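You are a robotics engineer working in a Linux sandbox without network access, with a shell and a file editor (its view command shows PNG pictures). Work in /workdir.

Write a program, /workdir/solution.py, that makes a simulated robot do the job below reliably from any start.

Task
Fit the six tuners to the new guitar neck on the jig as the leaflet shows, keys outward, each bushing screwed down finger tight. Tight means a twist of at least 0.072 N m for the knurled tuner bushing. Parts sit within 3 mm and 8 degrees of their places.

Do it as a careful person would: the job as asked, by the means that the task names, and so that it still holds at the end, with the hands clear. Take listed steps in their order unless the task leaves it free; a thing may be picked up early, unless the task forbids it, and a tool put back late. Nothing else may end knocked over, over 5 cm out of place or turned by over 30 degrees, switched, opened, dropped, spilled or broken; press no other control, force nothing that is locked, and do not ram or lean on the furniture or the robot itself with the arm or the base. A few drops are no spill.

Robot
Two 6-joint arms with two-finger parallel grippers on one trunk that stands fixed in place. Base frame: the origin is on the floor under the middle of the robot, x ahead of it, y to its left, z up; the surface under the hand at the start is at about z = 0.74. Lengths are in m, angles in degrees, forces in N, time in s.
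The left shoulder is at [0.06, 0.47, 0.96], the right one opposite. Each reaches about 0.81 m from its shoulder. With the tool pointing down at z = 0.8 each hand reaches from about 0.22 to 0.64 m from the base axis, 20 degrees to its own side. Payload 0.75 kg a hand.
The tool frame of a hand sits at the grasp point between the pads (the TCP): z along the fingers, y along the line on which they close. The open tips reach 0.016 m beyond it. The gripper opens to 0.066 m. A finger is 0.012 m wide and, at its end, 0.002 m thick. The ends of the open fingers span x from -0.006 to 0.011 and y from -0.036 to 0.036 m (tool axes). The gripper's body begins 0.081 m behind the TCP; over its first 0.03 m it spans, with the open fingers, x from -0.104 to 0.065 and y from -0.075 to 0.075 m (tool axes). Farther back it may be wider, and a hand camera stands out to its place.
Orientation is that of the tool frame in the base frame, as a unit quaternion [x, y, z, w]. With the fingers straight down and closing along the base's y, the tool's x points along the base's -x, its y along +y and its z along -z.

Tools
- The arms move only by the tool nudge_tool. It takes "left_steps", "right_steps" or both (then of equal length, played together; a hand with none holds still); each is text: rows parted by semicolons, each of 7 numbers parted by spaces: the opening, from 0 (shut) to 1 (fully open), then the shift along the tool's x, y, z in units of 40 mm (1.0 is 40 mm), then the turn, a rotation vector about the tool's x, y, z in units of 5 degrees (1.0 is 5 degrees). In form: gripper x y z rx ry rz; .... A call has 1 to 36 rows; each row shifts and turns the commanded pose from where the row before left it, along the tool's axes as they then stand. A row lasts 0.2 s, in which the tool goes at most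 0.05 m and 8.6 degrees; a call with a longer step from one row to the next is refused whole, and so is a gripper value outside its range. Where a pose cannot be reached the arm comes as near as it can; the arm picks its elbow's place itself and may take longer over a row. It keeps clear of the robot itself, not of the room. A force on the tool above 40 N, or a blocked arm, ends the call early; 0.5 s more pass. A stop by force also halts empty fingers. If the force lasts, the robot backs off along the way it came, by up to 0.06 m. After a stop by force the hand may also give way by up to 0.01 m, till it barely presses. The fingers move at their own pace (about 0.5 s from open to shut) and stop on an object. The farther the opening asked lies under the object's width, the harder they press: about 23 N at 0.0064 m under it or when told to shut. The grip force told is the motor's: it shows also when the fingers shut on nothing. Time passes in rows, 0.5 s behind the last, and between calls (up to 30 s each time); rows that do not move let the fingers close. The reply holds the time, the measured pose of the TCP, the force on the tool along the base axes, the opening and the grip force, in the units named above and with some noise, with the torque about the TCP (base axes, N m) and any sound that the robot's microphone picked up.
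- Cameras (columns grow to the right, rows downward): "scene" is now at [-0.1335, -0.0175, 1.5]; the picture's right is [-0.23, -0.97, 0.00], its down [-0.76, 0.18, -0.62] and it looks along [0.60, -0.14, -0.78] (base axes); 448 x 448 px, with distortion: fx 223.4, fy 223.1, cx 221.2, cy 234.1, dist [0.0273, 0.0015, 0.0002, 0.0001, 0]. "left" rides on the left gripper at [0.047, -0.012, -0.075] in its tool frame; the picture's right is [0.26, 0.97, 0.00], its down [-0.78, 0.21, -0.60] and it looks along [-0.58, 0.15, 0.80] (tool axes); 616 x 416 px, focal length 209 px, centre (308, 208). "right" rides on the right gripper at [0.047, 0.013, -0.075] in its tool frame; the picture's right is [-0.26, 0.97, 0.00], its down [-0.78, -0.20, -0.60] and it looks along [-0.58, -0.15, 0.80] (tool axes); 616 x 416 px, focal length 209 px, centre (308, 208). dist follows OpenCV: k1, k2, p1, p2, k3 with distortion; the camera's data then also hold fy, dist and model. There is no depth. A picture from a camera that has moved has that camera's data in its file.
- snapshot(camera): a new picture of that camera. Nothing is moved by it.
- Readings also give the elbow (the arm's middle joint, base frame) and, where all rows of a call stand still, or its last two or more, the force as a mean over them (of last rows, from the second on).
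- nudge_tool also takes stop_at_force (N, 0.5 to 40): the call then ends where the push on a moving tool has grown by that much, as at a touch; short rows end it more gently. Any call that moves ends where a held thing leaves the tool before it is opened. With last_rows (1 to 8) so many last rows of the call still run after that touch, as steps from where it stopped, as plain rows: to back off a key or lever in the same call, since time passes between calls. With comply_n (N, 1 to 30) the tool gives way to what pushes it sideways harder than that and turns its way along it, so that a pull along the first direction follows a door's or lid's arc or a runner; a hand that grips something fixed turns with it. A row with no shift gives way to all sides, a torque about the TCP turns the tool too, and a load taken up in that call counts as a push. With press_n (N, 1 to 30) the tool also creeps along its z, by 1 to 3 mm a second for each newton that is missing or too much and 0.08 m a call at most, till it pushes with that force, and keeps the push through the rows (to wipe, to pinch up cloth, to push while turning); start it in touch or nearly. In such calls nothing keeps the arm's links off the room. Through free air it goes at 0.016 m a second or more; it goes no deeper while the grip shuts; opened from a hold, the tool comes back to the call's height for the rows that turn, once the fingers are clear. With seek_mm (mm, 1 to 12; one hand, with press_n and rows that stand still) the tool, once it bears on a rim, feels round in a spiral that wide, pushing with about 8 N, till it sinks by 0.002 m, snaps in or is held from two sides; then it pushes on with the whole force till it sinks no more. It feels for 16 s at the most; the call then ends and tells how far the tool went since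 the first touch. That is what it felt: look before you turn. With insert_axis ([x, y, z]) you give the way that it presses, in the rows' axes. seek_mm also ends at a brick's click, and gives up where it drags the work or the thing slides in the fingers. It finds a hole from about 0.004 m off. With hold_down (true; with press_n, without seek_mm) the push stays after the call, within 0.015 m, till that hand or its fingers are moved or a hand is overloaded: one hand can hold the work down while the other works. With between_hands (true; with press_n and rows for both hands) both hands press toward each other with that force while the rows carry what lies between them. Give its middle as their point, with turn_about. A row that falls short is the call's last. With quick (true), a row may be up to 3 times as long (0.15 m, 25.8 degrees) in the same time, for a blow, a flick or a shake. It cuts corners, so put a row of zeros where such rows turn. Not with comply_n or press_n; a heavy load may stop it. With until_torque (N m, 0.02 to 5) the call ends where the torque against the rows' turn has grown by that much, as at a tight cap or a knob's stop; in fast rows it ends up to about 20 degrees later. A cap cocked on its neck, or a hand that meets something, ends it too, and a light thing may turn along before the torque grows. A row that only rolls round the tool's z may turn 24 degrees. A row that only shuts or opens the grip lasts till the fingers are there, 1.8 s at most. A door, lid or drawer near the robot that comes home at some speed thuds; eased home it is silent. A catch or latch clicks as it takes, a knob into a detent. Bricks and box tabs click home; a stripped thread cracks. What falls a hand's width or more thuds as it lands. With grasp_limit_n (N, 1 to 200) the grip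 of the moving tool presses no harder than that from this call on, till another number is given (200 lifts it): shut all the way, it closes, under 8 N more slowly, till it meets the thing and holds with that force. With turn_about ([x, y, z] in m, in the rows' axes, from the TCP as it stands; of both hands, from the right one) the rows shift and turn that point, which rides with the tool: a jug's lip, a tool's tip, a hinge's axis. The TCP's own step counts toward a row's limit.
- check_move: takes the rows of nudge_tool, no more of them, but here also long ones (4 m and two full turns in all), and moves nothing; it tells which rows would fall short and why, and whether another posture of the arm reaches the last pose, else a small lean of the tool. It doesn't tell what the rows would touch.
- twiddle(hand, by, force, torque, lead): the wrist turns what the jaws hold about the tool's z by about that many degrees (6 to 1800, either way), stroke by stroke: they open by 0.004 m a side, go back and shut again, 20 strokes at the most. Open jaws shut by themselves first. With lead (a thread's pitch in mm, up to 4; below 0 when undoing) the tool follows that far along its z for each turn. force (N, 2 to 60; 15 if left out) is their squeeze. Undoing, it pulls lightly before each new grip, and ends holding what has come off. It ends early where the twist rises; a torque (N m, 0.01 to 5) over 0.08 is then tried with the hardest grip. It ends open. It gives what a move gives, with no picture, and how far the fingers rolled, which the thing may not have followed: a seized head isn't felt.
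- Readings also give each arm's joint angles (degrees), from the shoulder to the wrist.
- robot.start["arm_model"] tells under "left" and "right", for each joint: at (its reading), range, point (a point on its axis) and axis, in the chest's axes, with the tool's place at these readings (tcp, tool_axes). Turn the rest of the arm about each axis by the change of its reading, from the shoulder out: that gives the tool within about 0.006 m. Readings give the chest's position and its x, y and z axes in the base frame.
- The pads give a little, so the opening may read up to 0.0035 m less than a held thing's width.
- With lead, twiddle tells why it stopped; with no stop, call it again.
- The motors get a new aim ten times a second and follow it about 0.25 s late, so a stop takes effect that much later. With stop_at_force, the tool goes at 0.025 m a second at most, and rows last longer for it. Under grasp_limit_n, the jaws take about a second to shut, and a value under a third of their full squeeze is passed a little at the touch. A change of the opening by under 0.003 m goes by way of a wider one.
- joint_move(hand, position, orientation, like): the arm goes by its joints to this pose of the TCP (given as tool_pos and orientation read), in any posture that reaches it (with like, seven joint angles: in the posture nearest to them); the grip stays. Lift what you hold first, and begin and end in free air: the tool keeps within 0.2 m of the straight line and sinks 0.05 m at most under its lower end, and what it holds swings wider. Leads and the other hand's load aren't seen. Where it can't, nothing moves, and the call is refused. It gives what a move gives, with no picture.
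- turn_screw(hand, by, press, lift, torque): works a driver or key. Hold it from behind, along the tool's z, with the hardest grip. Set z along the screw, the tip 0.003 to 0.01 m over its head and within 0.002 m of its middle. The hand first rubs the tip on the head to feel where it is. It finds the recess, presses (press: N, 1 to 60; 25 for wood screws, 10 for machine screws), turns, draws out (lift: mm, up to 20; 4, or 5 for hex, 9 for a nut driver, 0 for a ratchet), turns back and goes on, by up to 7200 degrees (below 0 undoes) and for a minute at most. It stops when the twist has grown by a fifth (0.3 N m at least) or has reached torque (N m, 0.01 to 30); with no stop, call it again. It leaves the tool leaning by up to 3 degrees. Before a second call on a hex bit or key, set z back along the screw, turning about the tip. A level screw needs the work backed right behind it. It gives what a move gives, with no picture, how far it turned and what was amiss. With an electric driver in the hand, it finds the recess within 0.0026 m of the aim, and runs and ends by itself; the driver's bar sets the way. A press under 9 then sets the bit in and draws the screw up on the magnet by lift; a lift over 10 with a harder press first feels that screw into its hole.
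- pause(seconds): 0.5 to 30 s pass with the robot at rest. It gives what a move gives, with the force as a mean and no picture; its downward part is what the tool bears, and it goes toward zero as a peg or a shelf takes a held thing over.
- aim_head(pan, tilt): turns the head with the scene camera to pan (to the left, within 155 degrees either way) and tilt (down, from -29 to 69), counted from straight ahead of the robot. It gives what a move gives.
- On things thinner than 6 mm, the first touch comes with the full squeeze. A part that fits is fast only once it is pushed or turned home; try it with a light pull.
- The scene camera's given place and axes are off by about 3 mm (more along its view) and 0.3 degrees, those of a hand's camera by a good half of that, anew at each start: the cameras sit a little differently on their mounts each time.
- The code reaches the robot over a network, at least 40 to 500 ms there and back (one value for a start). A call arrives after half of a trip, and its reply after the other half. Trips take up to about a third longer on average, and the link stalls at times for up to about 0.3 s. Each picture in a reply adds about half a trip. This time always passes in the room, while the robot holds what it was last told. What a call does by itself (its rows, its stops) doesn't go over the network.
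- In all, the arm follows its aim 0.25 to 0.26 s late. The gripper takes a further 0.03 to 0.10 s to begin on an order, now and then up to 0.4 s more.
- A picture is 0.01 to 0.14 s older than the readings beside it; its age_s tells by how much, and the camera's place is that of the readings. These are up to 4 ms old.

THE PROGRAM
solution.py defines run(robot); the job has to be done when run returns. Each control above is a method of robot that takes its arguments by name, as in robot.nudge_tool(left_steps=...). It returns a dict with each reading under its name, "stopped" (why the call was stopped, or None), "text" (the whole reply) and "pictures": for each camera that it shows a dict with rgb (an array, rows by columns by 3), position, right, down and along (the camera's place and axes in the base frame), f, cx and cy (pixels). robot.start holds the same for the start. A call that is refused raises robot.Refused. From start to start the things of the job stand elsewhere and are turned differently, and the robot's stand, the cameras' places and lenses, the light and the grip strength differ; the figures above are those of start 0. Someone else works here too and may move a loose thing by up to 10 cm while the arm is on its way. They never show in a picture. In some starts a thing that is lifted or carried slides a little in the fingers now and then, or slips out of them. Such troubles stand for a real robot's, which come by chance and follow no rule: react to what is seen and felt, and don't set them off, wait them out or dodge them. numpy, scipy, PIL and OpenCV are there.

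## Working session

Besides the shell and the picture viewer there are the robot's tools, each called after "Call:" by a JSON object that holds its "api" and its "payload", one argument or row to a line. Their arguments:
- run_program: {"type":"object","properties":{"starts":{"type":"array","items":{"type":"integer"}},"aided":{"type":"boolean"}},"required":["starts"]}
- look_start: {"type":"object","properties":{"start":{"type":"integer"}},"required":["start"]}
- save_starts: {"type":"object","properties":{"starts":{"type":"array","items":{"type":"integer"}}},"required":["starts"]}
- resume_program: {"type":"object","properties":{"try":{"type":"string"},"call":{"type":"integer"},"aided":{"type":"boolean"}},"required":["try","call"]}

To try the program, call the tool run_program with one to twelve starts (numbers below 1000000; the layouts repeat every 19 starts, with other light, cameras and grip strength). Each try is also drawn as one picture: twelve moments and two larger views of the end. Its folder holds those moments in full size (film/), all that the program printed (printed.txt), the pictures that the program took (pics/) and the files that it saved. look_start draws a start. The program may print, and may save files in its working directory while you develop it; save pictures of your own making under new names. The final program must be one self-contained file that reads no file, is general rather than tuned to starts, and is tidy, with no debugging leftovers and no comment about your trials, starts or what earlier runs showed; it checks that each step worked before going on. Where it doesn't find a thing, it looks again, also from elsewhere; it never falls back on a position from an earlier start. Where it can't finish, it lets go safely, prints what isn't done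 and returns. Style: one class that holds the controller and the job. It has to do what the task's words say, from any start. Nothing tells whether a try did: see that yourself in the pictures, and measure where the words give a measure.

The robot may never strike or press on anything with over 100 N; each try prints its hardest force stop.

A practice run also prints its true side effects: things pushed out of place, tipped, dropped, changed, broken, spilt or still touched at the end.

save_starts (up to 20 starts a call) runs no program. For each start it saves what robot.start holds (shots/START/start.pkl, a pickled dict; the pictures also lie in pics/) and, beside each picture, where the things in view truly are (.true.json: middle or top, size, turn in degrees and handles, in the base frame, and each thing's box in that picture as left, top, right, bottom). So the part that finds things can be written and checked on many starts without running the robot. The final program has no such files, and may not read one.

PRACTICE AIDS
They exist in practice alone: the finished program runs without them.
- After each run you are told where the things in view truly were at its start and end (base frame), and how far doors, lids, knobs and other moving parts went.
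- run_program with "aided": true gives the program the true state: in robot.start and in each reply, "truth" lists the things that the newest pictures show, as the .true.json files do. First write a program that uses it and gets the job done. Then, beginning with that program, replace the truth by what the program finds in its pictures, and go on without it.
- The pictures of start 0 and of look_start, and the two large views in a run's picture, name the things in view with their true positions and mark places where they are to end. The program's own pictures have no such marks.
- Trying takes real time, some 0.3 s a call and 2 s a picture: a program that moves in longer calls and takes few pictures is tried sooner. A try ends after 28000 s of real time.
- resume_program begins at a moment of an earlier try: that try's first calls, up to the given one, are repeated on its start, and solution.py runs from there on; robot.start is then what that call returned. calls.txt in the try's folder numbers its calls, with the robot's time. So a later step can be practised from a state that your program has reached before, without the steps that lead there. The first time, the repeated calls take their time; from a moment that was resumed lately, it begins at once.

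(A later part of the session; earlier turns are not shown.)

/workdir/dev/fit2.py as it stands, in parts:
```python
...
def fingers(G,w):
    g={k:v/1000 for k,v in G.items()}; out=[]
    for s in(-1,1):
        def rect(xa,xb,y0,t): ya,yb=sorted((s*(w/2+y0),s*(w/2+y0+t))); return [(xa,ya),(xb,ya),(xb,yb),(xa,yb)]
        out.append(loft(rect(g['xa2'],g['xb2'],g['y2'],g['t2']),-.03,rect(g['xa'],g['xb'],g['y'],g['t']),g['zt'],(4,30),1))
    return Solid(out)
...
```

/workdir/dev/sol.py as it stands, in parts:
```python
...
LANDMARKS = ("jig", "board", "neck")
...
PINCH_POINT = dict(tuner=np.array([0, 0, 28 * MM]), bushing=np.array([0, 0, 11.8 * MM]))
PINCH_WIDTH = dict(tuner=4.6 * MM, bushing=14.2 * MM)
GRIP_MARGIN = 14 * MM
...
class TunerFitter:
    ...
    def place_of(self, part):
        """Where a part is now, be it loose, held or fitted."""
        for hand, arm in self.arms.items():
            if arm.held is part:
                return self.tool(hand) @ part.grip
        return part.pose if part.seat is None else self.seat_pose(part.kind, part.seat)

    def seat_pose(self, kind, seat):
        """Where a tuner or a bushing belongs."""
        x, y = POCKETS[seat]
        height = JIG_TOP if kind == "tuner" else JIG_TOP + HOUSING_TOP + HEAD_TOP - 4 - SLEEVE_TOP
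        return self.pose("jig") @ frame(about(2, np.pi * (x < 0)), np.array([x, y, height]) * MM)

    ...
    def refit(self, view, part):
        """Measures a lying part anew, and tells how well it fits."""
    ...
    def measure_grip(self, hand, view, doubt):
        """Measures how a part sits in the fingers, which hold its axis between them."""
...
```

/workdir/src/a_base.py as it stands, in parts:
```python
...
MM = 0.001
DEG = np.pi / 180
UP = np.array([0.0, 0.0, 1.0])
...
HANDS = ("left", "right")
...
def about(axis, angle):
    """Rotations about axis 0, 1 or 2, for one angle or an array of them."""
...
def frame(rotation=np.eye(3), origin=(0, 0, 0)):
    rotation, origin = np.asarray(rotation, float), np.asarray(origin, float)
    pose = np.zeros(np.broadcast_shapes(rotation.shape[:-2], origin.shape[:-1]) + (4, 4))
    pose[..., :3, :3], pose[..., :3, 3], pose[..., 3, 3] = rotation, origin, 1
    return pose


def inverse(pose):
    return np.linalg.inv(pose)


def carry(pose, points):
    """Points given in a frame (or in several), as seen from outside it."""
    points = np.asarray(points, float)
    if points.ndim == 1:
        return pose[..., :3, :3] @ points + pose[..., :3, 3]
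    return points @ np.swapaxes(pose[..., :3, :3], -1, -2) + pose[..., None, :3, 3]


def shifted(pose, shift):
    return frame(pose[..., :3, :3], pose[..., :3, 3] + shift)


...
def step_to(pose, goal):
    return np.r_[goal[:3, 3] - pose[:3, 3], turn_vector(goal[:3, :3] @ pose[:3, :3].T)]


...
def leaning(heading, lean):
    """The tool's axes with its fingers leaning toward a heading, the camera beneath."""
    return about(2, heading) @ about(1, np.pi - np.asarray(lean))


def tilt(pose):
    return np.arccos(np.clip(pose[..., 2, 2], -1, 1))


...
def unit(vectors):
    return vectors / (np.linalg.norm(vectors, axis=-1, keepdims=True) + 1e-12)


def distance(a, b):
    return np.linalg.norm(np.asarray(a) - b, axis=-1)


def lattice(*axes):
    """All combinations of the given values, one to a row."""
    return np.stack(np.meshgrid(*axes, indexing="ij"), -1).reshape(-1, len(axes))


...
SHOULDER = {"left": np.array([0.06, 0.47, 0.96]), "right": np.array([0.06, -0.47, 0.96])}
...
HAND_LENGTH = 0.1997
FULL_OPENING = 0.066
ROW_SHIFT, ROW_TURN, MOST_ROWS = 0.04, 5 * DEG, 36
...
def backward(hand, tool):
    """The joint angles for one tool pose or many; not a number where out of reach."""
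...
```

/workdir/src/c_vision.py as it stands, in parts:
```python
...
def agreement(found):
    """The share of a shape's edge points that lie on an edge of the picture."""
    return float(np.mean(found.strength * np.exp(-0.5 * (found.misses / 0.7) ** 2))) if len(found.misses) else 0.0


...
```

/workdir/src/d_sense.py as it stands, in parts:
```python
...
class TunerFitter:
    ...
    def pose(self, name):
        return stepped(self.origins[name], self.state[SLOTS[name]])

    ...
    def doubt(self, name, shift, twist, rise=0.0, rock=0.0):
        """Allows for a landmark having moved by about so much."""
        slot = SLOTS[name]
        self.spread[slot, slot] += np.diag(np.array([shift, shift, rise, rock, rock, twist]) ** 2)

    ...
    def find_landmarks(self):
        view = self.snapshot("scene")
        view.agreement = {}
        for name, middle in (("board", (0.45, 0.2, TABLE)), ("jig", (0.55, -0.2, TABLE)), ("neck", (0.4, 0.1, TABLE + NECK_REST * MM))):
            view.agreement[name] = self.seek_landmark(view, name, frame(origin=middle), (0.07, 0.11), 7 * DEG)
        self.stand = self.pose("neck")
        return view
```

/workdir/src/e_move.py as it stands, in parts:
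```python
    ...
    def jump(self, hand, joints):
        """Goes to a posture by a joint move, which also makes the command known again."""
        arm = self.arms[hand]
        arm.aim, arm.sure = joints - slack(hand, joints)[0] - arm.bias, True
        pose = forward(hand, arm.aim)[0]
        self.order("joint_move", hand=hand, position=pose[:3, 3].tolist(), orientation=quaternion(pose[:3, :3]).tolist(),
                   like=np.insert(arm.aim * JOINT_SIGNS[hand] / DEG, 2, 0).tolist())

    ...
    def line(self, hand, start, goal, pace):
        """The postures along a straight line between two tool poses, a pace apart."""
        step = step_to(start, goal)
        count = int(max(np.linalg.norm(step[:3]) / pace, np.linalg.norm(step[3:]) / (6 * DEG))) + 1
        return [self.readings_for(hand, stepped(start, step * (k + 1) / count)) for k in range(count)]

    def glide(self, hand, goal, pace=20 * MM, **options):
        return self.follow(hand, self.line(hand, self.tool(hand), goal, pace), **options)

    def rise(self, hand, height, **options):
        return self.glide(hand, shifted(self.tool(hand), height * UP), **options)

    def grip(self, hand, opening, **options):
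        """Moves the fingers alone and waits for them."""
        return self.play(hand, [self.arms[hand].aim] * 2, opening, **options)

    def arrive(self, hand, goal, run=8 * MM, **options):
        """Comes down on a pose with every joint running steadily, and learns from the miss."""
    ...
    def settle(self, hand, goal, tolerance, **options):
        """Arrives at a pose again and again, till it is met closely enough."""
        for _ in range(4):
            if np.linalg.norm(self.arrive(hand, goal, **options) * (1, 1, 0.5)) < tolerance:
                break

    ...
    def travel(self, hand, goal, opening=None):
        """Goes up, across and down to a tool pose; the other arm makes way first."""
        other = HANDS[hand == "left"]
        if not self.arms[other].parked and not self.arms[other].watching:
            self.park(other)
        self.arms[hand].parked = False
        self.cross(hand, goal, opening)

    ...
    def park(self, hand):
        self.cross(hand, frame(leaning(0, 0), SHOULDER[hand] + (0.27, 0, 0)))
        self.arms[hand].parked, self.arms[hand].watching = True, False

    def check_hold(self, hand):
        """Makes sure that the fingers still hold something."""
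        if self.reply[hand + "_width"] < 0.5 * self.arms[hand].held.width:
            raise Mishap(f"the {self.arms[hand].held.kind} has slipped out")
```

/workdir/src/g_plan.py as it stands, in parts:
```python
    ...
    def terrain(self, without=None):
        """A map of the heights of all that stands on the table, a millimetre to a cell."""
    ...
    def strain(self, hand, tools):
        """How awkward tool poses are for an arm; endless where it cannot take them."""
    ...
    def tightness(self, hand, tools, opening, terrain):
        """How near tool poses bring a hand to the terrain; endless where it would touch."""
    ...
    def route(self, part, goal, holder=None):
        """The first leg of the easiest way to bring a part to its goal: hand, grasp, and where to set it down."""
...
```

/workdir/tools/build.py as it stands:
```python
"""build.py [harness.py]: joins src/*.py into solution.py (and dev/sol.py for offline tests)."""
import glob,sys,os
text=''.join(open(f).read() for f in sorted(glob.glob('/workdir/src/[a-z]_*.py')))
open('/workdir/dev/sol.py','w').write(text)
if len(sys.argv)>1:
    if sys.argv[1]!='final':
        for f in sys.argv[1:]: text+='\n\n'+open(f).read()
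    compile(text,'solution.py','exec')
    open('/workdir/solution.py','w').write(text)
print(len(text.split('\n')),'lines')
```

```bash
cd /workdir && cat >> src/g_plan.py <<'EOF'

    def vantage(self, hand, target, reach, sight=-UP, heading=None):
        """The easiest tool pose from which a hand's camera sees a point from a distance, about along a sight line."""
        spot = carry(self.arms[hand].mount, reach * unit(np.array([0, -0.55, 1])))
        headings, leans = lattice(np.arange(-180, 180, 15) * DEG, np.arange(-30, 61, 10) * DEG).T
        tools = frame(leaning(headings, leans), target) @ frame(origin=-spot)
        lines = unit(target - carry(tools, self.arms[hand].mount[:3, 3]))
        costs = self.strain(hand, tools) + 8 * (1 - lines @ unit(sight))
        if heading is not None:
            costs += 2 * (1 - np.cos(headings - heading))
        able = np.isfinite(costs)
        costs[able] += self.tightness(hand, shifted(tools[able], -12 * MM * UP), self.arms[hand].opening, self.terrain(self.arms[hand].held))
        return tools[costs.argmin()] if np.isfinite(costs.min()) else None

    def look_at(self, hand, target, reach, sight=-UP, heading=None):
        tool = self.vantage(hand, target, reach, sight, heading)
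        if tool is None:
            return None
        self.travel(hand, tool, FULL_OPENING)
        return self.look(hand)
EOF
cat > src/h_job.py <<'EOF'

    # ------------------------------------------------------------ the job

    def get_bearings(self):
        """Finds the jig, the board and the neck, and calibrates both arms on them."""
        for hand in HANDS:
            self.jump(hand, backward(hand, frame(leaning(0, 0), SHOULDER[hand] + PARKING)))
            self.arms[hand].parked = True
        self.find_landmarks()
        views = []
        for hand, name, spot, reach, heading in (
                ("right", "jig", (-70, 130), 0.36, 0), ("right", "jig", (0, 215), 0.2, 50), ("right", "neck", (0, -230), 0.26, -30),
                ("right", "board", (-70, -100), 0.24, 70),
                ("left", "board", (0, -60), 0.38, 0), ("left", "jig", (0, 215), 0.24, -50), ("left", "board", (90, -10), 0.26, 0),
                ("left", "board", (0, 90), 0.26, 60), ("left", "board", (-100, 20), 0.26, 0), ("left", "board", (-30, -90), 0.26, -70)):
            view = self.look_at(hand, carry(self.pose(name), np.r_[spot, 10] * MM), reach, heading=heading * DEG)
            views += [view] if view else []
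        return views

    def pick(self, hand, part, grasp):
        """Takes a part from where it lies and measures how it sits in the fingers."""
        arm, width = self.arms[hand], PINCH_WIDTH[part.kind]
        self.settle(hand, shifted(part.pose @ grasp, 9 * MM * UP), 1.2 * MM, opening=width + GRIP_MARGIN)
        self.arrive(hand, part.pose @ grasp, 5 * MM)
        part.grip = inverse(self.tool(hand)) @ part.pose
        self.grip(hand, 0)
        part.width, part.seat, arm.held = width, None, part
        self.rise(hand, 22 * MM)
        self.check_hold(hand)
        self.measure_grip(hand, self.look(hand), 2)

    def release(self, hand):
        part = self.arms[hand].held
        part.pose, self.arms[hand].held = self.place_of(part), None
        self.grip(hand, part.width + GRIP_MARGIN)
        self.rise(hand, 30 * MM)

    def fetch(self, part, goal):
        """Brings a part into a hand that can take it to its goal, setting it down on the way as needed."""
        while True:
            leg = self.route(part, goal)
            tool = part.pose @ leg.grasp
            self.travel(leg.hand, shifted(tool, 25 * MM * (UP - tool[:3, 2])), FULL_OPENING)
            self.refit(self.look(leg.hand), part)
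            self.pick(leg.hand, part, leg.grasp)
            leg = self.route(part, goal, leg.hand)
            if leg.final:
                return leg
            self.travel(leg.hand, shifted(leg.tool, 12 * MM * UP))
            self.measure_grip(leg.hand, self.look(leg.hand), 1)
            self.arrive(leg.hand, shifted(leg.tool, -1 * MM * UP))
            self.release(leg.hand)
            part.pose = leg.pose
EOF
sed -i 's/frame(leaning(0, 0), SHOULDER\[hand\] + (0.27, 0, 0))/frame(leaning(0, 0), SHOULDER[hand] + PARKING)/' src/e_move.py
sed -i 's/^FULL_OPENING = 0.066/PARKING = np.array([0.25, 0, 0.03])\nFULL_OPENING = 0.066/' src/a_base.py
cat > dev/harness.py <<'EOF'
import os, pickle, time, traceback, copy
np.set_printoptions(precision=2, suppress=True, linewidth=200)
KIND={'machine head tuner':'tuner','knurled tuner bushing':'bushing','tuner jig':'jig','tuner board':'board','new guitar neck':'neck'}
def tpose(t):
    k=KIND[t['name']]; R=about(2,(t['yaw']+90)*DEG); c=np.array(t['centre'],float)
    if k=='tuner': return frame(R,c-R@[.0135,0,0]+[0,0,t['foot_top_z'][0]-c[2]])
    return frame(R,[c[0],c[1],t['foot_top_z'][0]])
def fmt(s): return '(%s | %s)'%(' '.join('%.1f'%(x/MM) for x in s[:3]),' '.join('%.1f'%(x/DEG) for x in s[3:]))
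def brief(a):
    if isinstance(a,Record) and hasattr(a,'kind'): return '%s@%s'%(a.kind,np.round(a.pose[:3,3]/MM).astype(int))
    if isinstance(a,np.ndarray) and a.shape==(4,4): return '%s/%.0f'%(np.round(a[:3,3]/MM).astype(int),180-tilt(a)/DEG)
    if isinstance(a,np.ndarray) and a.shape==(3,): return str(np.round(a/MM,1))
    if isinstance(a,Record) and hasattr(a,'legs'): return 'leg(%s n%d c%.1f %s)'%(a.hand,a.legs,a.cost,brief(a.tool))
    if isinstance(a,Record) and hasattr(a,'image'): return 'view%d'%a.number
    if isinstance(a,(float,np.floating)): return '%.4g'%a
    if isinstance(a,(tuple,list)): return '['+' '.join(map(brief,a[:6]))+']'
    return str(a)[:60]
class Spy:
    def __init__(s,robot,dev): s.r=robot; s.dev=dev; s.start=robot.start; s.Refused=robot.Refused
    def __getattr__(s,name):
        def f(**k):
            d=s.dev; d.calls+=1; r=getattr(s.r,name)(**k)
            if 'truth' in r and name=='snapshot': d.truth=r['truth']
            if 't' in r: d.t=r['t']
            if name!='snapshot':
                h='left' if 'left_steps' in k or k.get('hand')=='left' else 'right'
                extra=[l for l in r['text'].split('\n') if not l.startswith(('left','right','chest','t:','head'))]
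                if r['stopped'] or extra: d.note('  !',name,r['stopped'],*extra)
                d.replies.append((d.calls,name,k,{a:b for a,b in r.items() if a not in('pictures','truth','text')}))
            return r
        return f
class Dev(TunerFitter):
    TRACE=()
    def __init__(s,robot):
        s.calls=0; s.t=0; s.views=[]; s.replies=[]; s.truth=robot.start.get('truth'); s.depth=0; s.npic=0; s.folder=os.getcwd()
        s.logf=open('log.txt','w'); super().__init__(Spy(robot,s))
    def note(s,*a): print('%4d %6.1f'%(s.calls,s.t),' '*s.depth,*a,file=s.logf,flush=True)
    def snapshot(s,camera):
        v=super().snapshot(camera); s.npic+=1; v.number=s.npic; s.flush(); s.last=v; return v
    def flush(s):
        v=getattr(s,'last',None)
        if v is not None:
            s.views.append(dict(number=v.number,camera=v.camera,pose=v.pose,tool=getattr(v,'tool',None),focal=v.focal,centre=v.centre,call=s.calls,
                width=s.reply.get(v.camera+'_width'),joints=getattr(v,'joints',None),truth=getattr(v,'truth',None),**getattr(v,'then',{})))
        s.last=None
    def mark(s,v):
        v.truth=s.truth; v.then=dict(marks={n:s.pose(n) for n in s.origins},parts=[(p.kind,s.place_of(p),p.seat) for p in s.parts],agreement=dict(getattr(v,'agreement',{})),
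                    held=[i for i,p in enumerate(s.parts) if any(a.held is p for a in s.arms.values())])
    def order(s,control,**k):
        if getattr(s,'last',None) is not None and not hasattr(s.last,'then'): s.mark(s.last)
        return super().order(control,**k)
    def look(s,camera):
        t=time.process_time(); v=super().look(camera); s.note('look',v.number,camera,' '.join('%s%.2f'%(n[0],a) for n,a in v.agreement.items()),'%.1fs'%(time.process_time()-t)); return v
    def checkpoint(s,tag):
        pickle.dump({k:v for k,v in vars(s).items() if k not in('robot','logf','views','replies','last','folder','npic','reply')},open('ck_%s.pkl'%tag,'wb')); s.note('CHECKPOINT',tag,'call',s.calls)
    def restore(s,path):
        vars(s).update(pickle.load(open(path,'rb'))); s.depth=0
    def finish(s):
        if getattr(s,'last',None) is not None and not hasattr(s.last,'then'): s.mark(s.last)
        s.flush(); pickle.dump(dict(views=s.views,replies=s.replies),open('views.pkl','wb'))
    def true_part(s,kind,near):
        c=[t for t in s.truth or [] if KIND.get(t['name'])==kind]
        return min(c,key=lambda t:distance(t['centre'],near)) if c else None
def traced(name):
    inner=getattr(TunerFitter,name)
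    def f(s,*a,**k):
        quiet=name in('arrive','refit','measure_grip','route','grip')
        if not quiet: s.note(name,*map(brief,a))
        s.depth+=1
        try: r=inner(s,*a,**k)
        except Mishap as e: s.note('MISHAP',e); raise
        finally: s.depth-=1
        if quiet:
            more=''
            if name=='measure_grip': g=s.arms[a[0]].held; more='pinch %s axis %s'%(brief(carry(g.grip,PINCH_POINT[g.kind])),g.grip[:3,2].round(3)*100)
            if name=='grip': more='width %.1f force %.1f'%(s.reply[a[0]+'_width']/MM,s.reply[a[0]+'_finger_force'])
            s.note(name,*map(brief,a),'->',brief(r),more)
        return r
    setattr(Dev,name,f)
for _n in 'arrive refit measure_grip route grip pick release fetch park'.split():
    if hasattr(TunerFitter,_n): traced(_n)
def run(robot):
    d=Dev(robot)
    try: experiment(d)
    except Exception: d.note(traceback.format_exc()); print(traceback.format_exc()[-400:])
    finally: d.finish()
EOF
cat > dev/x1.py <<'EOF'
def truth_parts(d):
    seen={}
    for v in d.views+[dict(truth=d.truth)]:
        for t in v['truth'] or []:
            if KIND.get(t['name']) in('tuner','bushing'): seen[tuple(np.round(t['centre'],2))]=t
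    for t in seen.values():
        P=tpose(t)
        if t['tilt']>170: P=P@frame(about(0,np.pi),[0,0,.015])
        if all(distance(p.pose[:3,3],P[:3,3])>.01 for p in d.parts): d.parts.append(Record(kind=KIND[t['name']],pose=P,seat=None,tilt=t['tilt']))
def experiment(d):
    d.get_bearings(); truth_parts(d); d.checkpoint('survey')
    d.note([ (n,d.pose(n)[:3,3]*1000) for n in LANDMARKS])
    tuners=[p for p in d.parts if p.kind=='tuner' and p.tilt<3]
    for seat in range(3):
        part=tuners[seat]
        leg=d.fetch(part,d.seat_pose('tuner',seat)); h=leg.hand
        goal=lambda z: shifted(d.seat_pose('tuner',seat)@inverse(part.grip),z*MM*UP)
        rel=lambda: fmt(step_to(d.seat_pose('tuner',seat),d.place_of(part)))
        d.travel(h,goal(14))
        for k in range(5):
            d.measure_grip(h,d.look(h),1); d.note('HOVER',rel())
            d.settle(h,goal(7),0.7*MM); d.note('SETTLED',rel())
            d.glide(h,goal(-4),2.5*MM); d.note('PRESSED',rel(),d.reply[h+'_force'])
            d.doubt('jig',.3*MM,.05*DEG)
            d.measure_grip(h,d.look(h),1); d.note('SEEN',rel(),d.true_part('tuner',d.place_of(part)[:3,3]))
            if (d.place_of(part)-d.seat_pose('tuner',seat))[2,3]<1.3*MM: break
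            d.glide(h,goal(12))
        d.release(h); part.seat=seat
        d.look(h); d.note('AFTER',d.true_part('tuner',d.place_of(part)[:3,3]))
EOF
python tools/build.py dev/harness.py dev/x1.py
```

```text
1462 lines
```

Call:
{"api": "run_program", "payload": {
  "starts": [7,26,14],
  "aided": true
}}

```text
start 7: the program ran to its end; ended at 215 s after 113 calls; force stops 0; side effects: none; picture: runs/009_start7/film.png
truly, at the start (base frame, m): machine head tuner middle [0.267, 0.084, 0.76], turned 22.0 degrees; machine head tuner middle [0.589, 0.028, 0.76], turned -69.0 degrees; machine head tuner middle [0.485, 0.063, 0.772], turned -133.0 degrees; machine head tuner middle [0.504, 0.266, 0.76], turned 75.0 degrees; machine head tuner middle [0.565, 0.237, 0.76], turned 92.0 degrees; machine head tuner middle [0.278, 0.258, 0.76], turned 3.0 degrees; new guitar neck middle [0.34, -0.323, 0.781], turned -93.0 degrees; knurled tuner bushing middle [0.539, 0.072, 0.76], turned -8.0 degrees; knurled tuner bushing middle [0.319, 0.029, 0.76], turned -15.0 degrees; knurled tuner bushing middle [0.416, 0.047, 0.76], turned 56.0 degrees; knurled tuner bushing middle [0.317, 0.239, 0.747], turned -51.0 degrees; knurled tuner bushing middle [0.28, 0.194, 0.748], turned 53.0 degrees; knurled tuner bushing middle [0.407, 0.236, 0.747], turned 47.0 degrees; tuner board middle [0.425, 0.115, 0.749], turned -90.0 degrees; neck board middle [0.339, -0.346, 0.756], turned -93.0 degrees; tuner jig middle [0.495, -0.325, 0.759], turned -90.0 degrees
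truly, at the end (base frame, m): machine head tuner middle [0.532, -0.068, 0.781], turned -91.0 degrees; machine head tuner middle [0.532, -0.11, 0.781], turned -90.0 degrees; machine head tuner middle [0.533, -0.151, 0.781], turned -89.0 degrees; machine head tuner middle [0.504, 0.266, 0.76], turned 75.0 degrees; machine head tuner middle [0.565, 0.237, 0.76], turned 92.0 degrees; machine head tuner middle [0.278, 0.258, 0.76], turned 3.0 degrees; new guitar neck middle [0.34, -0.323, 0.781], turned -93.0 degrees; knurled tuner bushing middle [0.539, 0.072, 0.76], turned -8.0 degrees; knurled tuner bushing middle [0.319, 0.029, 0.76], turned -15.0 degrees; knurled tuner bushing middle [0.416, 0.047, 0.76], turned 56.0 degrees; tuner jig middle [0.495, -0.325, 0.759], turned -90.0 degrees; tuner leaflet middle [0.733, -0.257, 0.873], turned -105.0 degrees; neck board middle [0.339, -0.346, 0.756], turned -93.0 degrees; tuner board middle [0.425, 0.115, 0.749], turned -90.0 degrees; red mini plug middle [0.674, 0.112, 0.745], turned 90.0 degrees; red mini plug middle [0.674, 0.148, 0.745], turned 90.0 degrees

start 26: the program ran to its end; ended at 221 s after 152 calls; force stops 0; side effects: none; picture: runs/009_start26/film.png
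truly, at the start (base frame, m): machine head tuner middle [0.267, 0.084, 0.76], turned 22.0 degrees; machine head tuner middle [0.589, 0.028, 0.76], turned -69.0 degrees; machine head tuner middle [0.485, 0.063, 0.772], turned -133.0 degrees; machine head tuner middle [0.504, 0.266, 0.76], turned 75.0 degrees; machine head tuner middle [0.565, 0.237, 0.76], turned 92.0 degrees; machine head tuner middle [0.278, 0.258, 0.76], turned 3.0 degrees; new guitar neck middle [0.34, -0.323, 0.781], turned -93.0 degrees; knurled tuner bushing middle [0.539, 0.072, 0.76], turned -8.0 degrees; knurled tuner bushing middle [0.319, 0.029, 0.76], turned -15.0 degrees; knurled tuner bushing middle [0.416, 0.047, 0.76], turned 56.0 degrees; knurled tuner bushing middle [0.317, 0.239, 0.747], turned -51.0 degrees; knurled tuner bushing middle [0.28, 0.194, 0.748], turned 53.0 degrees; knurled tuner bushing middle [0.407, 0.236, 0.747], turned 47.0 degrees; tuner board middle [0.425, 0.115, 0.749], turned -90.0 degrees; neck board middle [0.339, -0.346, 0.756], turned -93.0 degrees; tuner jig middle [0.495, -0.325, 0.759], turned -90.0 degrees
truly, at the end (base frame, m): machine head tuner middle [0.532, -0.068, 0.781], turned -90.0 degrees; machine head tuner middle [0.534, -0.117, 0.783], turned -123.0 degrees; machine head tuner middle [0.533, -0.152, 0.781], turned -89.0 degrees; machine head tuner middle [0.504, 0.266, 0.76], turned 75.0 degrees; machine head tuner middle [0.565, 0.237, 0.76], turned 92.0 degrees; machine head tuner middle [0.278, 0.258, 0.76], turned 3.0 degrees; new guitar neck middle [0.34, -0.323, 0.781], turned -93.0 degrees; knurled tuner bushing middle [0.539, 0.072, 0.76], turned -8.0 degrees; knurled tuner bushing middle [0.319, 0.029, 0.76], turned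 -15.0 degrees; knurled tuner bushing middle [0.416, 0.047, 0.76], turned 56.0 degrees; tuner jig middle [0.495, -0.325, 0.759], turned -90.0 degrees; tuner leaflet middle [0.733, -0.257, 0.873], turned -105.0 degrees; neck board middle [0.339, -0.346, 0.756], turned -93.0 degrees; tuner board middle [0.425, 0.115, 0.749], turned -90.0 degrees; red mini plug middle [0.674, 0.112, 0.745], turned 90.0 degrees; red mini plug middle [0.674, 0.148, 0.745], turned 90.0 degrees

start 14: the program ran to its end; ended at 220 s after 144 calls; force stops 0; side effects: none; picture: runs/009_start14/film.png
truly, at the start (base frame, m): machine head tuner middle [0.544, 0.409, 0.76], turned -154.0 degrees; machine head tuner middle [0.624, 0.335, 0.772], turned -76.0 degrees; machine head tuner middle [0.455, 0.205, 0.772], turned -122.0 degrees; machine head tuner middle [0.563, 0.157, 0.763], turned 80.0 degrees; machine head tuner middle [0.412, 0.319, 0.772], turned -65.0 degrees; machine head tuner middle [0.447, 0.402, 0.76], turned -24.0 degrees; new guitar neck middle [0.459, -0.268, 0.781], turned -93.0 degrees; knurled tuner bushing middle [0.515, 0.316, 0.76], turned 139.0 degrees; knurled tuner bushing middle [0.636, 0.184, 0.76], turned 119.0 degrees; knurled tuner bushing middle [0.625, 0.376, 0.748], turned -74.0 degrees; knurled tuner bushing middle [0.51, 0.129, 0.748], turned 116.0 degrees; knurled tuner bushing middle [0.382, 0.376, 0.748], turned 179.0 degrees; knurled tuner bushing middle [0.346, 0.249, 0.748], turned 98.0 degrees; tuner board middle [0.525, 0.265, 0.749], turned -90.0 degrees; neck board middle [0.457, -0.29, 0.756], turned -93.0 degrees; tuner jig middle [0.595, -0.175, 0.759], turned -90.0 degrees
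truly, at the end (base frame, m): machine head tuner middle [0.632, 0.082, 0.781], turned -90.0 degrees; machine head tuner middle [0.633, 0.04, 0.781], turned -90.0 degrees; machine head tuner middle [0.632, -0.002, 0.781], turned -90.0 degrees; machine head tuner middle [0.563, 0.157, 0.763], turned 80.0 degrees; machine head tuner middle [0.412, 0.319, 0.772], turned -65.0 degrees; machine head tuner middle [0.447, 0.402, 0.76], turned -24.0 degrees; new guitar neck middle [0.459, -0.268, 0.781], turned -93.0 degrees; knurled tuner bushing middle [0.515, 0.316, 0.76], turned 139.0 degrees; knurled tuner bushing middle [0.636, 0.184, 0.76], turned 119.0 degrees; knurled tuner bushing middle [0.625, 0.376, 0.748], turned -74.0 degrees; knurled tuner bushing middle [0.51, 0.129, 0.748], turned 116.0 degrees; knurled tuner bushing middle [0.382, 0.376, 0.748], turned 179.0 degrees; tuner jig middle [0.595, -0.175, 0.759], turned -90.0 degrees; tuner leaflet middle [0.842, -0.079, 0.873], turned -81.0 degrees; tuner board middle [0.525, 0.265, 0.749], turned -90.0 degrees; neck board middle [0.457, -0.29, 0.756], turned -93.0 degrees
```

```bash
cd /workdir
cut -c1-190 runs/009_start7/log.txt | head -120
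```

```text
   5    9.1  look 2 right j0.89 n0.82 b0.99 0.7s
   7   13.2  look 3 right j0.81 b1.00 0.3s
   9   18.1  look 4 right j0.78 n0.90 0.6s
  11   24.1  look 5 right b0.97 j0.80 n0.84 0.1s
  11   24.1  park right
  14   33.9  look 6 left b0.95 j0.82 n0.76 0.5s
  16   37.8  look 7 left j0.75 n0.63 b0.87 0.7s
  18   42.2  look 8 left b0.98 j0.75 0.5s
  20   46.8  look 9 left b0.99 0.4s
  22   51.1  look 10 left b0.96 n0.89 0.1s
  24   55.7  look 11 left j0.81 b0.95 n0.80 0.2s
  24   55.7  CHECKPOINT survey call 24
  24   55.7  [('jig', array([ 493.1 , -326.72,  740.  ])), ('board', array([424.88, 114.5 , 740.  ])), ('neck', array([351.62, -54.25, 767.  ]))]
  24   55.7  fetch tuner@[272  71 740] [518 -70 760]/180
  24   55.7   route tuner@[272  71 740] [518 -70 760]/180 -> leg(right n1 c0.3 [520 -69 797]/10) 
  24   55.7   park left
  27   66.8   look 12 right b0.99 0.1s
  27   66.8   refit view12 tuner@[272  72 738] -> 0.6387 
  27   66.8   pick right tuner@[272  72 738] [ 2  0 37]/10
  28   69.9    arrive right [271  74 784]/10 -> [-0.3 -0.9 -0.9] 
  29   71.8    arrive right [271  74 775]/10 0.005 -> [-0.8  1.  -0.1] 
  30   73.5    grip right 0 -> True width 4.6 force 33.3
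  32   74.9    look 13 right b0.99 0.1s
  32   74.9    measure_grip right view13 2 -> 0.7897 pinch [ 4.8 -0.   5.3] axis [-19.6   0.6 -98.1]
  32   74.9   route tuner@[272  72 738] [518 -70 760]/180 right -> leg(right n1 c0.1 [522 -69 794]/11) 
  34   81.5  look 14 right j0.65 b0.85 0.5s
  34   81.5  measure_grip right view14 1 -> 0.8034 pinch [ 5.6 -0.   4.7] axis [-17.1  -0.1 -98.5]
  34   81.5  HOVER (-0.6 -2.4 13.6 | 1.5 -1.6 -0.3)
  35   84.7  arrive right [523 -68 801]/10 -> [-0.4 -2.8 -1. ] 
  36   86.6  arrive right [523 -68 801]/10 -> [-0.2  0.4 -1.8] 
  37   88.6  arrive right [523 -68 801]/10 -> [ 0.7  0.1 -1.7] 
  38   90.6  arrive right [523 -68 801]/10 -> [-0.   0.   2.7] 
  38   90.6  SETTLED (-0.1 0.2 9.7 | 0.4 0.1 -0.0)
  39   93.0  PRESSED (1.2 1.0 5.0 | 0.5 -0.3 0.0) [8.0, 6.4, 15.2]
  40   93.0  look 15 right j0.68 b0.92 0.2s
  40   93.0  measure_grip right view15 1 -> 0.831 pinch [6.3 0.1 4. ] axis [-16.   -0.  -98.7]
  40   93.0  SEEN (0.4 0.8 5.5 | 0.7 -0.8 0.9) {'name': 'machine head tuner', 'centre': [0.533, -0.067, 0.785], 'size': [0.022, 0.047, 0.04], 'yaw': -90.0, 'tilt': 1, 'foot_top_z': [0.764, 0
  42   95.1  look 16 right j0.74 b0.97 0.1s
  42   95.1  measure_grip right view16 1 -> 0.8564 pinch [6.3 0.  3.8] axis [-16.2  -0.2 -98.7]
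  42   95.1  HOVER (0.2 1.0 11.8 | 0.2 0.0 0.0)
  43   98.0  arrive right [524 -67 800]/9 -> [0.2 0.  0.4] 
  43   98.0  SETTLED (0.3 0.2 7.4 | 0.2 -0.1 -0.0)
  44  100.0  PRESSED (0.6 0.9 5.7 | 0.1 -0.4 -0.0) [-23.5, -21.0, 11.3]
  45  100.0  look 17 right j0.69 b0.92 0.1s
  45  100.0  measure_grip right view17 1 -> 0.8873 pinch [6.1 0.2 3.8] axis [-17.3   0.4 -98.5]
  45  100.0  SEEN (0.3 0.8 5.7 | -0.4 0.2 0.2) {'name': 'machine head tuner', 'centre': [0.534, -0.067, 0.785], 'size': [0.022, 0.047, 0.04], 'yaw': -90.0, 'tilt': 2, 'foot_top_z': [0.764, 0
  47  102.2  look 18 right j0.74 b0.96 0.1s
  47  102.2  measure_grip right view18 1 -> 0.8484 pinch [6.3 0.1 3.8] axis [-16.5  -0.2 -98.6]
  47  102.2  HOVER (0.8 1.7 11.5 | 0.6 -0.4 -0.1)
  48  105.0  arrive right [524 -67 800]/10 -> [-1.1  0.1 -1.3] 
  49  107.0  arrive right [524 -67 800]/10 -> [-0.5  0.5 -0.1] 
  50  109.0  arrive right [524 -67 800]/10 -> [-0.3  0.4 -1.7] 
  51  111.0  arrive right [524 -67 800]/10 -> [-0.6 -0.  -2.3] 
  51  111.0  SETTLED (-0.7 -0.0 4.7 | 0.0 0.1 0.0)
  52  112.7  PRESSED (0.2 0.7 2.3 | 0.2 -0.2 0.0) [2.1, 3.2, 8.1]
  53  112.7  look 19 right j0.73 b0.97 0.1s
  53  112.7  measure_grip right view19 1 -> 0.8999 pinch [6.2 0.1 3.6] axis [-16.9  -0.  -98.6]
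  53  112.7  SEEN (0.2 0.6 2.4 | 0.1 0.0 0.1) {'name': 'machine head tuner', 'centre': [0.533, -0.067, 0.781], 'size': [0.022, 0.047, 0.04], 'yaw': -90.0, 'tilt': 2, 'foot_top_z': [0.76, 0.8
  55  114.7  look 20 right j0.72 b0.98 0.1s
  55  114.7  measure_grip right view20 1 -> 0.854 pinch [6.1 0.1 3.7] axis [-17.3  -0.1 -98.5]
  55  114.7  HOVER (1.2 1.0 17.5 | 0.6 -0.5 0.2)
  56  117.6  arrive right [524 -67 800]/10 -> [-0.8 -0.6  0.9] 
  57  119.5  arrive right [524 -67 800]/10 -> [ 1.4 -0.1  3.2] 
  58  121.5  arrive right [524 -67 800]/10 -> [ 0.1 -0.8  0. ] 
  59  123.4  arrive right [524 -67 800]/10 -> [2.3 1.4 0.3] 
  59  123.4  SETTLED (2.4 1.7 7.3 | 0.5 -0.1 -0.2)
  60  125.5  PRESSED (3.7 3.1 6.3 | 0.9 -0.8 0.0) [-0.6, -1.2, 12.4]
  61  125.5  look 21 right j0.72 b0.96 0.2s
  61  125.5  measure_grip right view21 1 -> 0.8681 pinch [6.1 0.2 3.7] axis [-17.1   0.3 -98.5]
  61  125.5  SEEN (3.8 2.9 6.3 | 0.7 -1.0 -0.0) {'name': 'machine head tuner', 'centre': [0.536, -0.065, 0.786], 'size': [0.022, 0.047, 0.04], 'yaw': -90.0, 'tilt': 0, 'foot_top_z': [0.765, 
  63  127.5  look 22 right j0.73 b0.99 0.1s
  63  127.5  measure_grip right view22 1 -> 0.8438 pinch [6.3 0.  3.8] axis [-16.3  -0.4 -98.7]
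  63  127.5  HOVER (-0.9 0.1 10.5 | 0.3 -0.2 0.0)
  64  130.3  arrive right [524 -67 800]/9 -> [-0.7 -0.6  3.9] 
  65  132.4  arrive right [524 -67 800]/9 -> [-0.7 -0.6 -2.1] 
  66  134.3  arrive right [524 -67 800]/9 -> [-0.4 -0.4 -3.2] 
  67  136.3  arrive right [524 -67 800]/9 -> [0.8 2.5 0.7] 
  67  136.3  SETTLED (0.9 2.6 7.7 | 0.2 -0.2 -0.1)
  68  138.4  PRESSED (2.8 4.2 6.1 | 0.8 -1.0 0.5) [12.2, 12.6, 12.8]
  69  138.4  look 23 right j0.72 b0.96 0.1s
  69  138.4  measure_grip right view23 1 -> 0.8527 pinch [6.2 0.2 3.5] axis [-16.9   0.  -98.6]
  69  138.4  SEEN (2.7 4.1 6.5 | 0.5 -0.7 0.6) {'name': 'machine head tuner', 'centre': [0.536, -0.063, 0.786], 'size': [0.022, 0.047, 0.04], 'yaw': -89.0, 'tilt': 1, 'foot_top_z': [0.765, 0
  70  140.6  release right
  71  142.2   grip right 0.0186 -> True width 18.5 force 0.0
  73  143.6  look 24 right j0.77 b0.97 0.2s
  73  143.6  AFTER {'name': 'machine head tuner', 'centre': [0.532, -0.068, 0.781], 'size': [0.022, 0.047, 0.04], 'yaw': -91.0, 'tilt': 0, 'foot_top_z': [0.761, 0.802]}
  73  143.6  fetch tuner@[576  23 740] [ 519 -110  760]/180
  73  143.6   route tuner@[576  23 740] [ 519 -110  760]/180 -> leg(right n1 c1.5 [ 516 -111  797]/41) 
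  75  147.3   look 25 right b0.99 0.1s
  75  147.3   refit view25 tuner@[577  23 739] -> 0.73 
  75  147.3   pick right tuner@[577  23 739] [-3 -1 37]/41
  76  150.2    arrive right [575  21 785]/41 -> [0.4 1.9 4.6] 
  77  152.2    arrive right [575  21 785]/41 -> [ 0.2 -0.9  1. ] 
  78  154.1    arrive right [575  21 776]/41 0.005 -> [-0.5 -1.2 -1. ] 
  79  155.7    grip right 0 -> True width 4.7 force 33.0
  81  157.1    look 26 right b0.99 0.1s
  81  157.1    measure_grip right view26 2 -> 0.7746 pinch [2.  0.1 9. ] axis [-66.3   1.  -74.8]
  81  157.1   route tuner@[577  23 739] [ 519 -110  760]/180 right -> leg(right n1 c0.7 [ 515 -112  796]/42) 
  83  161.4  look 27 right j0.69 b0.78 0.5s
  83  161.4  measure_grip right view27 1 -> 0.7477 pinch [ 2.4 -0.2  9.6] axis [-65.8   0.1 -75.3]
  83  161.4  HOVER (5.3 -0.1 14.7 | 1.1 -0.8 -2.6)
  84  164.7  arrive right [ 515 -111  804]/41 -> [ 1.2  0.5 -0.4] 
  85  166.7  arrive right [ 515 -111  804]/41 -> [-0.3  1.5 -0.5] 
  86  168.6  arrive right [ 515 -111  804]/41 -> [1.2 0.1 0.2] 
  87  170.6  arrive right [ 515 -111  804]/41 -> [-0.4 -1.1 -1.3] 
  87  170.6  SETTLED (-0.5 -1.1 5.7 | -0.1 0.1 0.2)
  88  172.4  PRESSED (1.6 0.1 -1.6 | 0.2 -0.2 0.2) [-6.3, -5.3, 6.1]
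  89  172.4  look 28 right j0.67 b0.93 0.1s
  89  172.4  measure_grip right view28 1 -> 0.66 pinch [ 3.  -0.1  8.4] axis [-65.9   0.2 -75.2]
  89  172.4  SEEN (0.4 -0.1 -1.0 | 0.1 -0.1 0.5) {'name': 'machine head tuner', 'centre': [0.532, -0.109, 0.781], 'size': [0.022, 0.047, 0.04], 'yaw': -90.0, 'tilt': 0, 'foot_top_z': [0.761,
  89  172.4  release right
  90  175.3   grip right 0.0186 -> True width 18.6 force 0.0
  92  176.8  look 29 right j0.71 b0.96 0.1s
  92  176.8  AFTER {'name': 'machine head tuner', 'centre': [0.532, -0.11, 0.781], 'size': [0.022, 0.047, 0.04], 'yaw': -90.0, 'tilt': 0, 'foot_top_z': [0.761, 0.802]}
  92  176.8  fetch tuner@[475  72 752] [ 519 -152  760]/180
  92  176.8   route tuner@[475  72 752] [ 519 -152  760]/180 -> leg(right n1 c0.8 [ 519 -153  797]/28) 
  94  180.8   look 30 right b0.99 j0.74 0.3s
  94  180.8   refit view30 tuner@[475  72 751] -> 0.7662 
  94  180.8   pick right tuner@[475  72 751] [ 0 -1 37]/28
  95  183.7    arrive right [475  71 798]/28 -> [-0.8 -2.7 -3.6] 
```

```bash
cd /workdir && grep -E "HOVER|SETTLED|PRESSED|SEEN|measure_grip|MISHAP|  !|refit" runs/009_start26/log.txt | cut -c1-170 | sed "s/'name': 'machine head tuner', //; s/'size.*'yaw/yaw/"
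```

```text
  27   56.5   refit view12 tuner@[273  71 738] -> 0.6658 
  35   67.2    measure_grip right view13 2 -> 0.8445 pinch [ 4.9 -0.1  7.6] axis [-17.6  -0.1 -98.4]
  37   73.1  measure_grip right view14 1 -> 0.872 pinch [5.  0.2 7.2] axis [-18.5   0.7 -98.3]
  37   73.1  HOVER (0.2 -2.0 14.3 | -0.3 0.5 -0.7)
  41   80.1  SETTLED (-2.3 -3.6 6.1 | -0.0 0.5 0.0)
  42   81.8  PRESSED (1.0 0.9 1.3 | 0.2 -0.2 -0.0) [-22.0, -19.8, 11.4]
  43   81.8  measure_grip right view15 1 -> 0.8894 pinch [5.6 0.1 6.9] axis [-20.2   0.8 -97.9]
  43   81.8  SEEN (-0.1 0.2 1.4 | -0.2 0.8 -2.0) {'centre': [0.533, -0.067, 0.781], yaw': -90.0, 'tilt': 1, '
  45   83.0  measure_grip right view16 1 -> 0.8841 pinch [5.4 0.1 6.5] axis [-20.6   0.6 -97.8]
  45   83.0  HOVER (0.0 0.7 8.5 | 0.1 0.2 1.5)
  49   90.1  SETTLED (-0.9 -0.2 4.0 | 0.0 0.1 0.1)
  50   91.5  PRESSED (0.5 0.8 1.8 | 0.2 -0.1 0.0) [-14.2, -12.9, 9.2]
  51   91.5  measure_grip right view17 1 -> 0.8527 pinch [6.  0.1 6.3] axis [-19.7   0.5 -98. ]
  51   91.5  SEEN (0.1 0.5 1.8 | 0.4 -0.6 0.4) {'centre': [0.533, -0.067, 0.781], yaw': -90.0, 'tilt': 1, 'fo
  53   92.8  measure_grip right view18 1 -> 0.8481 pinch [ 6.2 -0.   6.1] axis [-19.4  -0.3 -98.1]
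  53   92.8  HOVER (-2.3 0.0 7.0 | 0.5 0.3 0.2)
  57   99.9  SETTLED (-1.2 3.9 7.2 | 0.2 -0.1 0.3)
  58  101.5  PRESSED (1.5 5.3 5.8 | 0.8 -0.7 0.4) [11.8, 11.5, 11.2]
  59  101.5  measure_grip right view19 1 -> 0.8865 pinch [ 6.5 -0.1  6.2] axis [-17.7  -1.1 -98.4]
  59  101.5  SEEN (1.5 5.2 5.7 | 1.5 -1.6 0.4) {'centre': [0.535, -0.063, 0.786], yaw': -90.0, 'tilt': 1, 'fo
  61  102.8  measure_grip right view20 1 -> 0.8806 pinch [6.1 0.2 6. ] axis [-19.6  -0.3 -98.1]
  61  102.8  HOVER (1.5 -1.2 14.0 | -0.5 0.7 -0.2)
  65  109.8  SETTLED (0.1 1.1 9.3 | 0.1 -0.0 -0.1)
  66  111.7  PRESSED (1.5 1.3 5.0 | 0.2 -0.4 0.1) [6.2, 5.4, 14.3]
  67  111.7  measure_grip right view21 1 -> 0.8864 pinch [5.9 0.1 5.9] axis [-23.3   0.1 -97.2]
  67  111.7  SEEN (0.4 0.9 5.5 | -0.7 1.7 0.7) {'centre': [0.534, -0.067, 0.785], yaw': -90.0, 'tilt': 3, 'fo
  69  112.9  measure_grip right view22 1 -> 0.8658 pinch [5.9 0.1 5.8] axis [-25.   -0.4 -96.8]
  69  112.9  HOVER (-1.7 -0.3 7.5 | -0.1 1.5 0.5)
  73  119.9  SETTLED (3.1 1.4 9.4 | 0.4 -0.3 0.1)
  74  121.8  PRESSED (3.9 2.4 5.4 | 0.6 -0.6 0.1) [9.2, 8.6, 13.1]
  75  121.8  measure_grip right view23 1 -> 0.896 pinch [5.9 0.1 6.2] axis [-24.8  -0.3 -96.9]
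  75  121.8  SEEN (4.0 2.4 5.5 | 0.6 -0.8 0.4) {'centre': [0.537, -0.066, 0.786], yaw': -90.0, 'tilt': 0, 'fo
  81  128.6   refit view25 tuner@[578  21 739] -> 0.7117 
  86  134.7    measure_grip right view26 2 -> 0.725 pinch [2.6 0.2 8.5] axis [-66.9   0.6 -74.3]
  88  138.2  measure_grip right view27 1 -> 0.6857 pinch [2.8 0.  9.6] axis [-64.7   1.3 -76.3]
  88  138.2  HOVER (1.6 1.7 10.3 | 0.3 -1.9 -0.5)
  89  140.4  SETTLED (-0.1 -0.2 7.5 | 0.1 0.2 -0.0)
  90  142.1  PRESSED (-0.2 1.5 2.5 | 0.2 -0.1 0.3) [-6.5, -5.8, 10.7]
  91  142.1  measure_grip right view28 1 -> 0.6885 pinch [ 3.1 -0.3  8.7] axis [-66.8   0.4 -74.5]
  91  142.1  SEEN (-1.4 1.0 2.9 | 0.2 1.5 1.5) {'centre': [0.531, -0.109, 0.785], yaw': -89.0, 'tilt': 1, 'fo
  93  143.3  measure_grip right view29 1 -> 0.712 pinch [ 3.  -0.4  9.2] axis [-65.8  -0.  -75.3]
  93  143.3  HOVER (-0.0 -1.3 7.4 | 0.1 0.3 -0.6)
  97  150.7  SETTLED (-0.7 0.6 8.0 | 0.1 0.2 -0.0)
  98  152.4  PRESSED (-0.5 1.7 2.4 | 0.3 0.0 0.5) [-6.3, -5.5, 12.0]
  99  152.4  measure_grip right view30 1 -> 0.6948 pinch [ 3.2 -0.4  8. ] axis [-67.5  -1.  -73.8]
  99  152.4  SEEN (-2.3 1.3 3.3 | 0.5 1.4 0.9) {'centre': [0.53, -0.108, 0.785], yaw': -90.0, 'tilt': 1, 'foo
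 101  153.7  measure_grip right view31 1 -> 0.6961 pinch [ 2.8 -0.1  9.8] axis [-66.6   0.6 -74.6]
 101  153.7  HOVER (2.4 -1.9 7.4 | -0.7 -0.3 -1.4)
 103  157.5  SETTLED (-0.3 0.1 6.1 | -0.1 0.1 -0.0)
 104  159.2  PRESSED (-0.5 1.9 2.2 | 0.2 -0.1 0.5) [-6.9, -5.0, 11.7]
 105  159.2  measure_grip right view32 1 -> 0.6967 pinch [ 3.  -0.5  8.5] axis [-68.5  -1.1 -72.9]
 105  159.2  SEEN (-2.0 1.3 3.2 | 0.7 1.6 1.8) {'centre': [0.53, -0.108, 0.785], yaw': -89.0, 'tilt': 1, 'foo
 107  160.5  measure_grip right view33 1 -> 0.6939 pinch [ 3.  -0.5  8.6] axis [-68.7  -0.5 -72.7]
 107  160.5  HOVER (-0.6 -1.3 11.6 | -0.2 0.3 0.2)
 111  167.7  SETTLED (2.2 1.4 6.8 | 0.5 0.1 -0.3)
 112  169.4  PRESSED (1.1 1.7 2.6 | 0.7 -0.1 -0.0) [0.1, 0.1, 8.3]
 113  169.4  measure_grip right view34 1 -> 0.7279 pinch [ 2.9 -0.3  9.2] axis [-68.7  -0.4 -72.7]
 113  169.4  SEEN (2.9 2.2 2.6 | 0.6 -0.2 -0.3) {'centre': [0.533, -0.108, 0.786], yaw': -90.0, 'tilt': 0, 'f
 115  170.9  measure_grip right view35 1 -> 0.7119 pinch [ 2.7 -0.   9.8] axis [-68.4   0.4 -73. ]
 115  170.9  HOVER (-1.1 -1.5 7.6 | -1.1 0.2 -0.8)
 117  174.8  SETTLED (-0.5 0.0 7.3 | -0.1 0.1 -0.1)
 118  176.5  PRESSED (0.5 1.8 2.2 | 0.2 -0.3 0.4) [-9.9, -6.8, 10.4]
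 119  176.5  measure_grip right view36 1 -> 0.683 pinch [ 3.1 -0.3  8.5] axis [-68.3   0.3 -73. ]
 119  176.5  SEEN (-0.5 1.6 3.2 | 0.2 -0.3 0.9) {'centre': [0.531, -0.108, 0.786], yaw': -89.0, 'tilt': 0, 'f
 125  183.7   refit view38 tuner@[476  70 751] -> 0.7878 
 133  195.1    measure_grip right view39 2 -> 0.715 pinch [ 6.2 -0.2  8.9] axis [-46.   -1.2 -88.8]
 135  198.8  measure_grip right view40 1 -> 0.7339 pinch [ 6.3 -0.2  9. ] axis [-45.7  -1.2 -88.9]
 135  198.8  HOVER (1.9 -4.0 15.1 | -0.3 0.1 0.6)
 139  206.0  SETTLED (0.1 2.5 7.0 | 0.0 0.0 0.5)
 140  207.7  PRESSED (2.4 3.2 5.0 | 0.6 -0.3 0.2) [0.2, 0.1, 11.5]
 141  207.7  measure_grip right view41 1 -> 0.7686 pinch [ 6.1 -0.3  9.1] axis [-46.3  -2.5 -88.6]
 141  207.7  SEEN (2.1 3.3 4.7 | 0.2 0.4 0.8) {'centre': [0.534, -0.149, 0.786], yaw': -89.0, 'tilt': 0, 'foo
 143  209.0  measure_grip right view42 1 -> 0.7346 pinch [ 6.3 -0.1  8.8] axis [-45.2  -1.8 -89.2]
 143  209.0  HOVER (-0.7 -1.0 9.3 | 0.4 -0.1 0.7)
 147  216.0  SETTLED (-1.0 0.3 7.2 | -0.2 0.1 0.3)
 148  217.7  PRESSED (0.7 -0.3 0.0 | -0.0 0.3 0.0) [-0.8, -1.7, 8.8]
 149  217.7  measure_grip right view43 1 -> 0.6584 pinch [ 6.3 -0.1  8.6] axis [-46.2  -1.5 -88.7]
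 149  217.7  SEEN (0.6 -0.5 0.3 | -0.6 0.1 1.5) {'centre': [0.533, -0.152, 0.781], yaw': -89.0, 'tilt': 0, 'f
```

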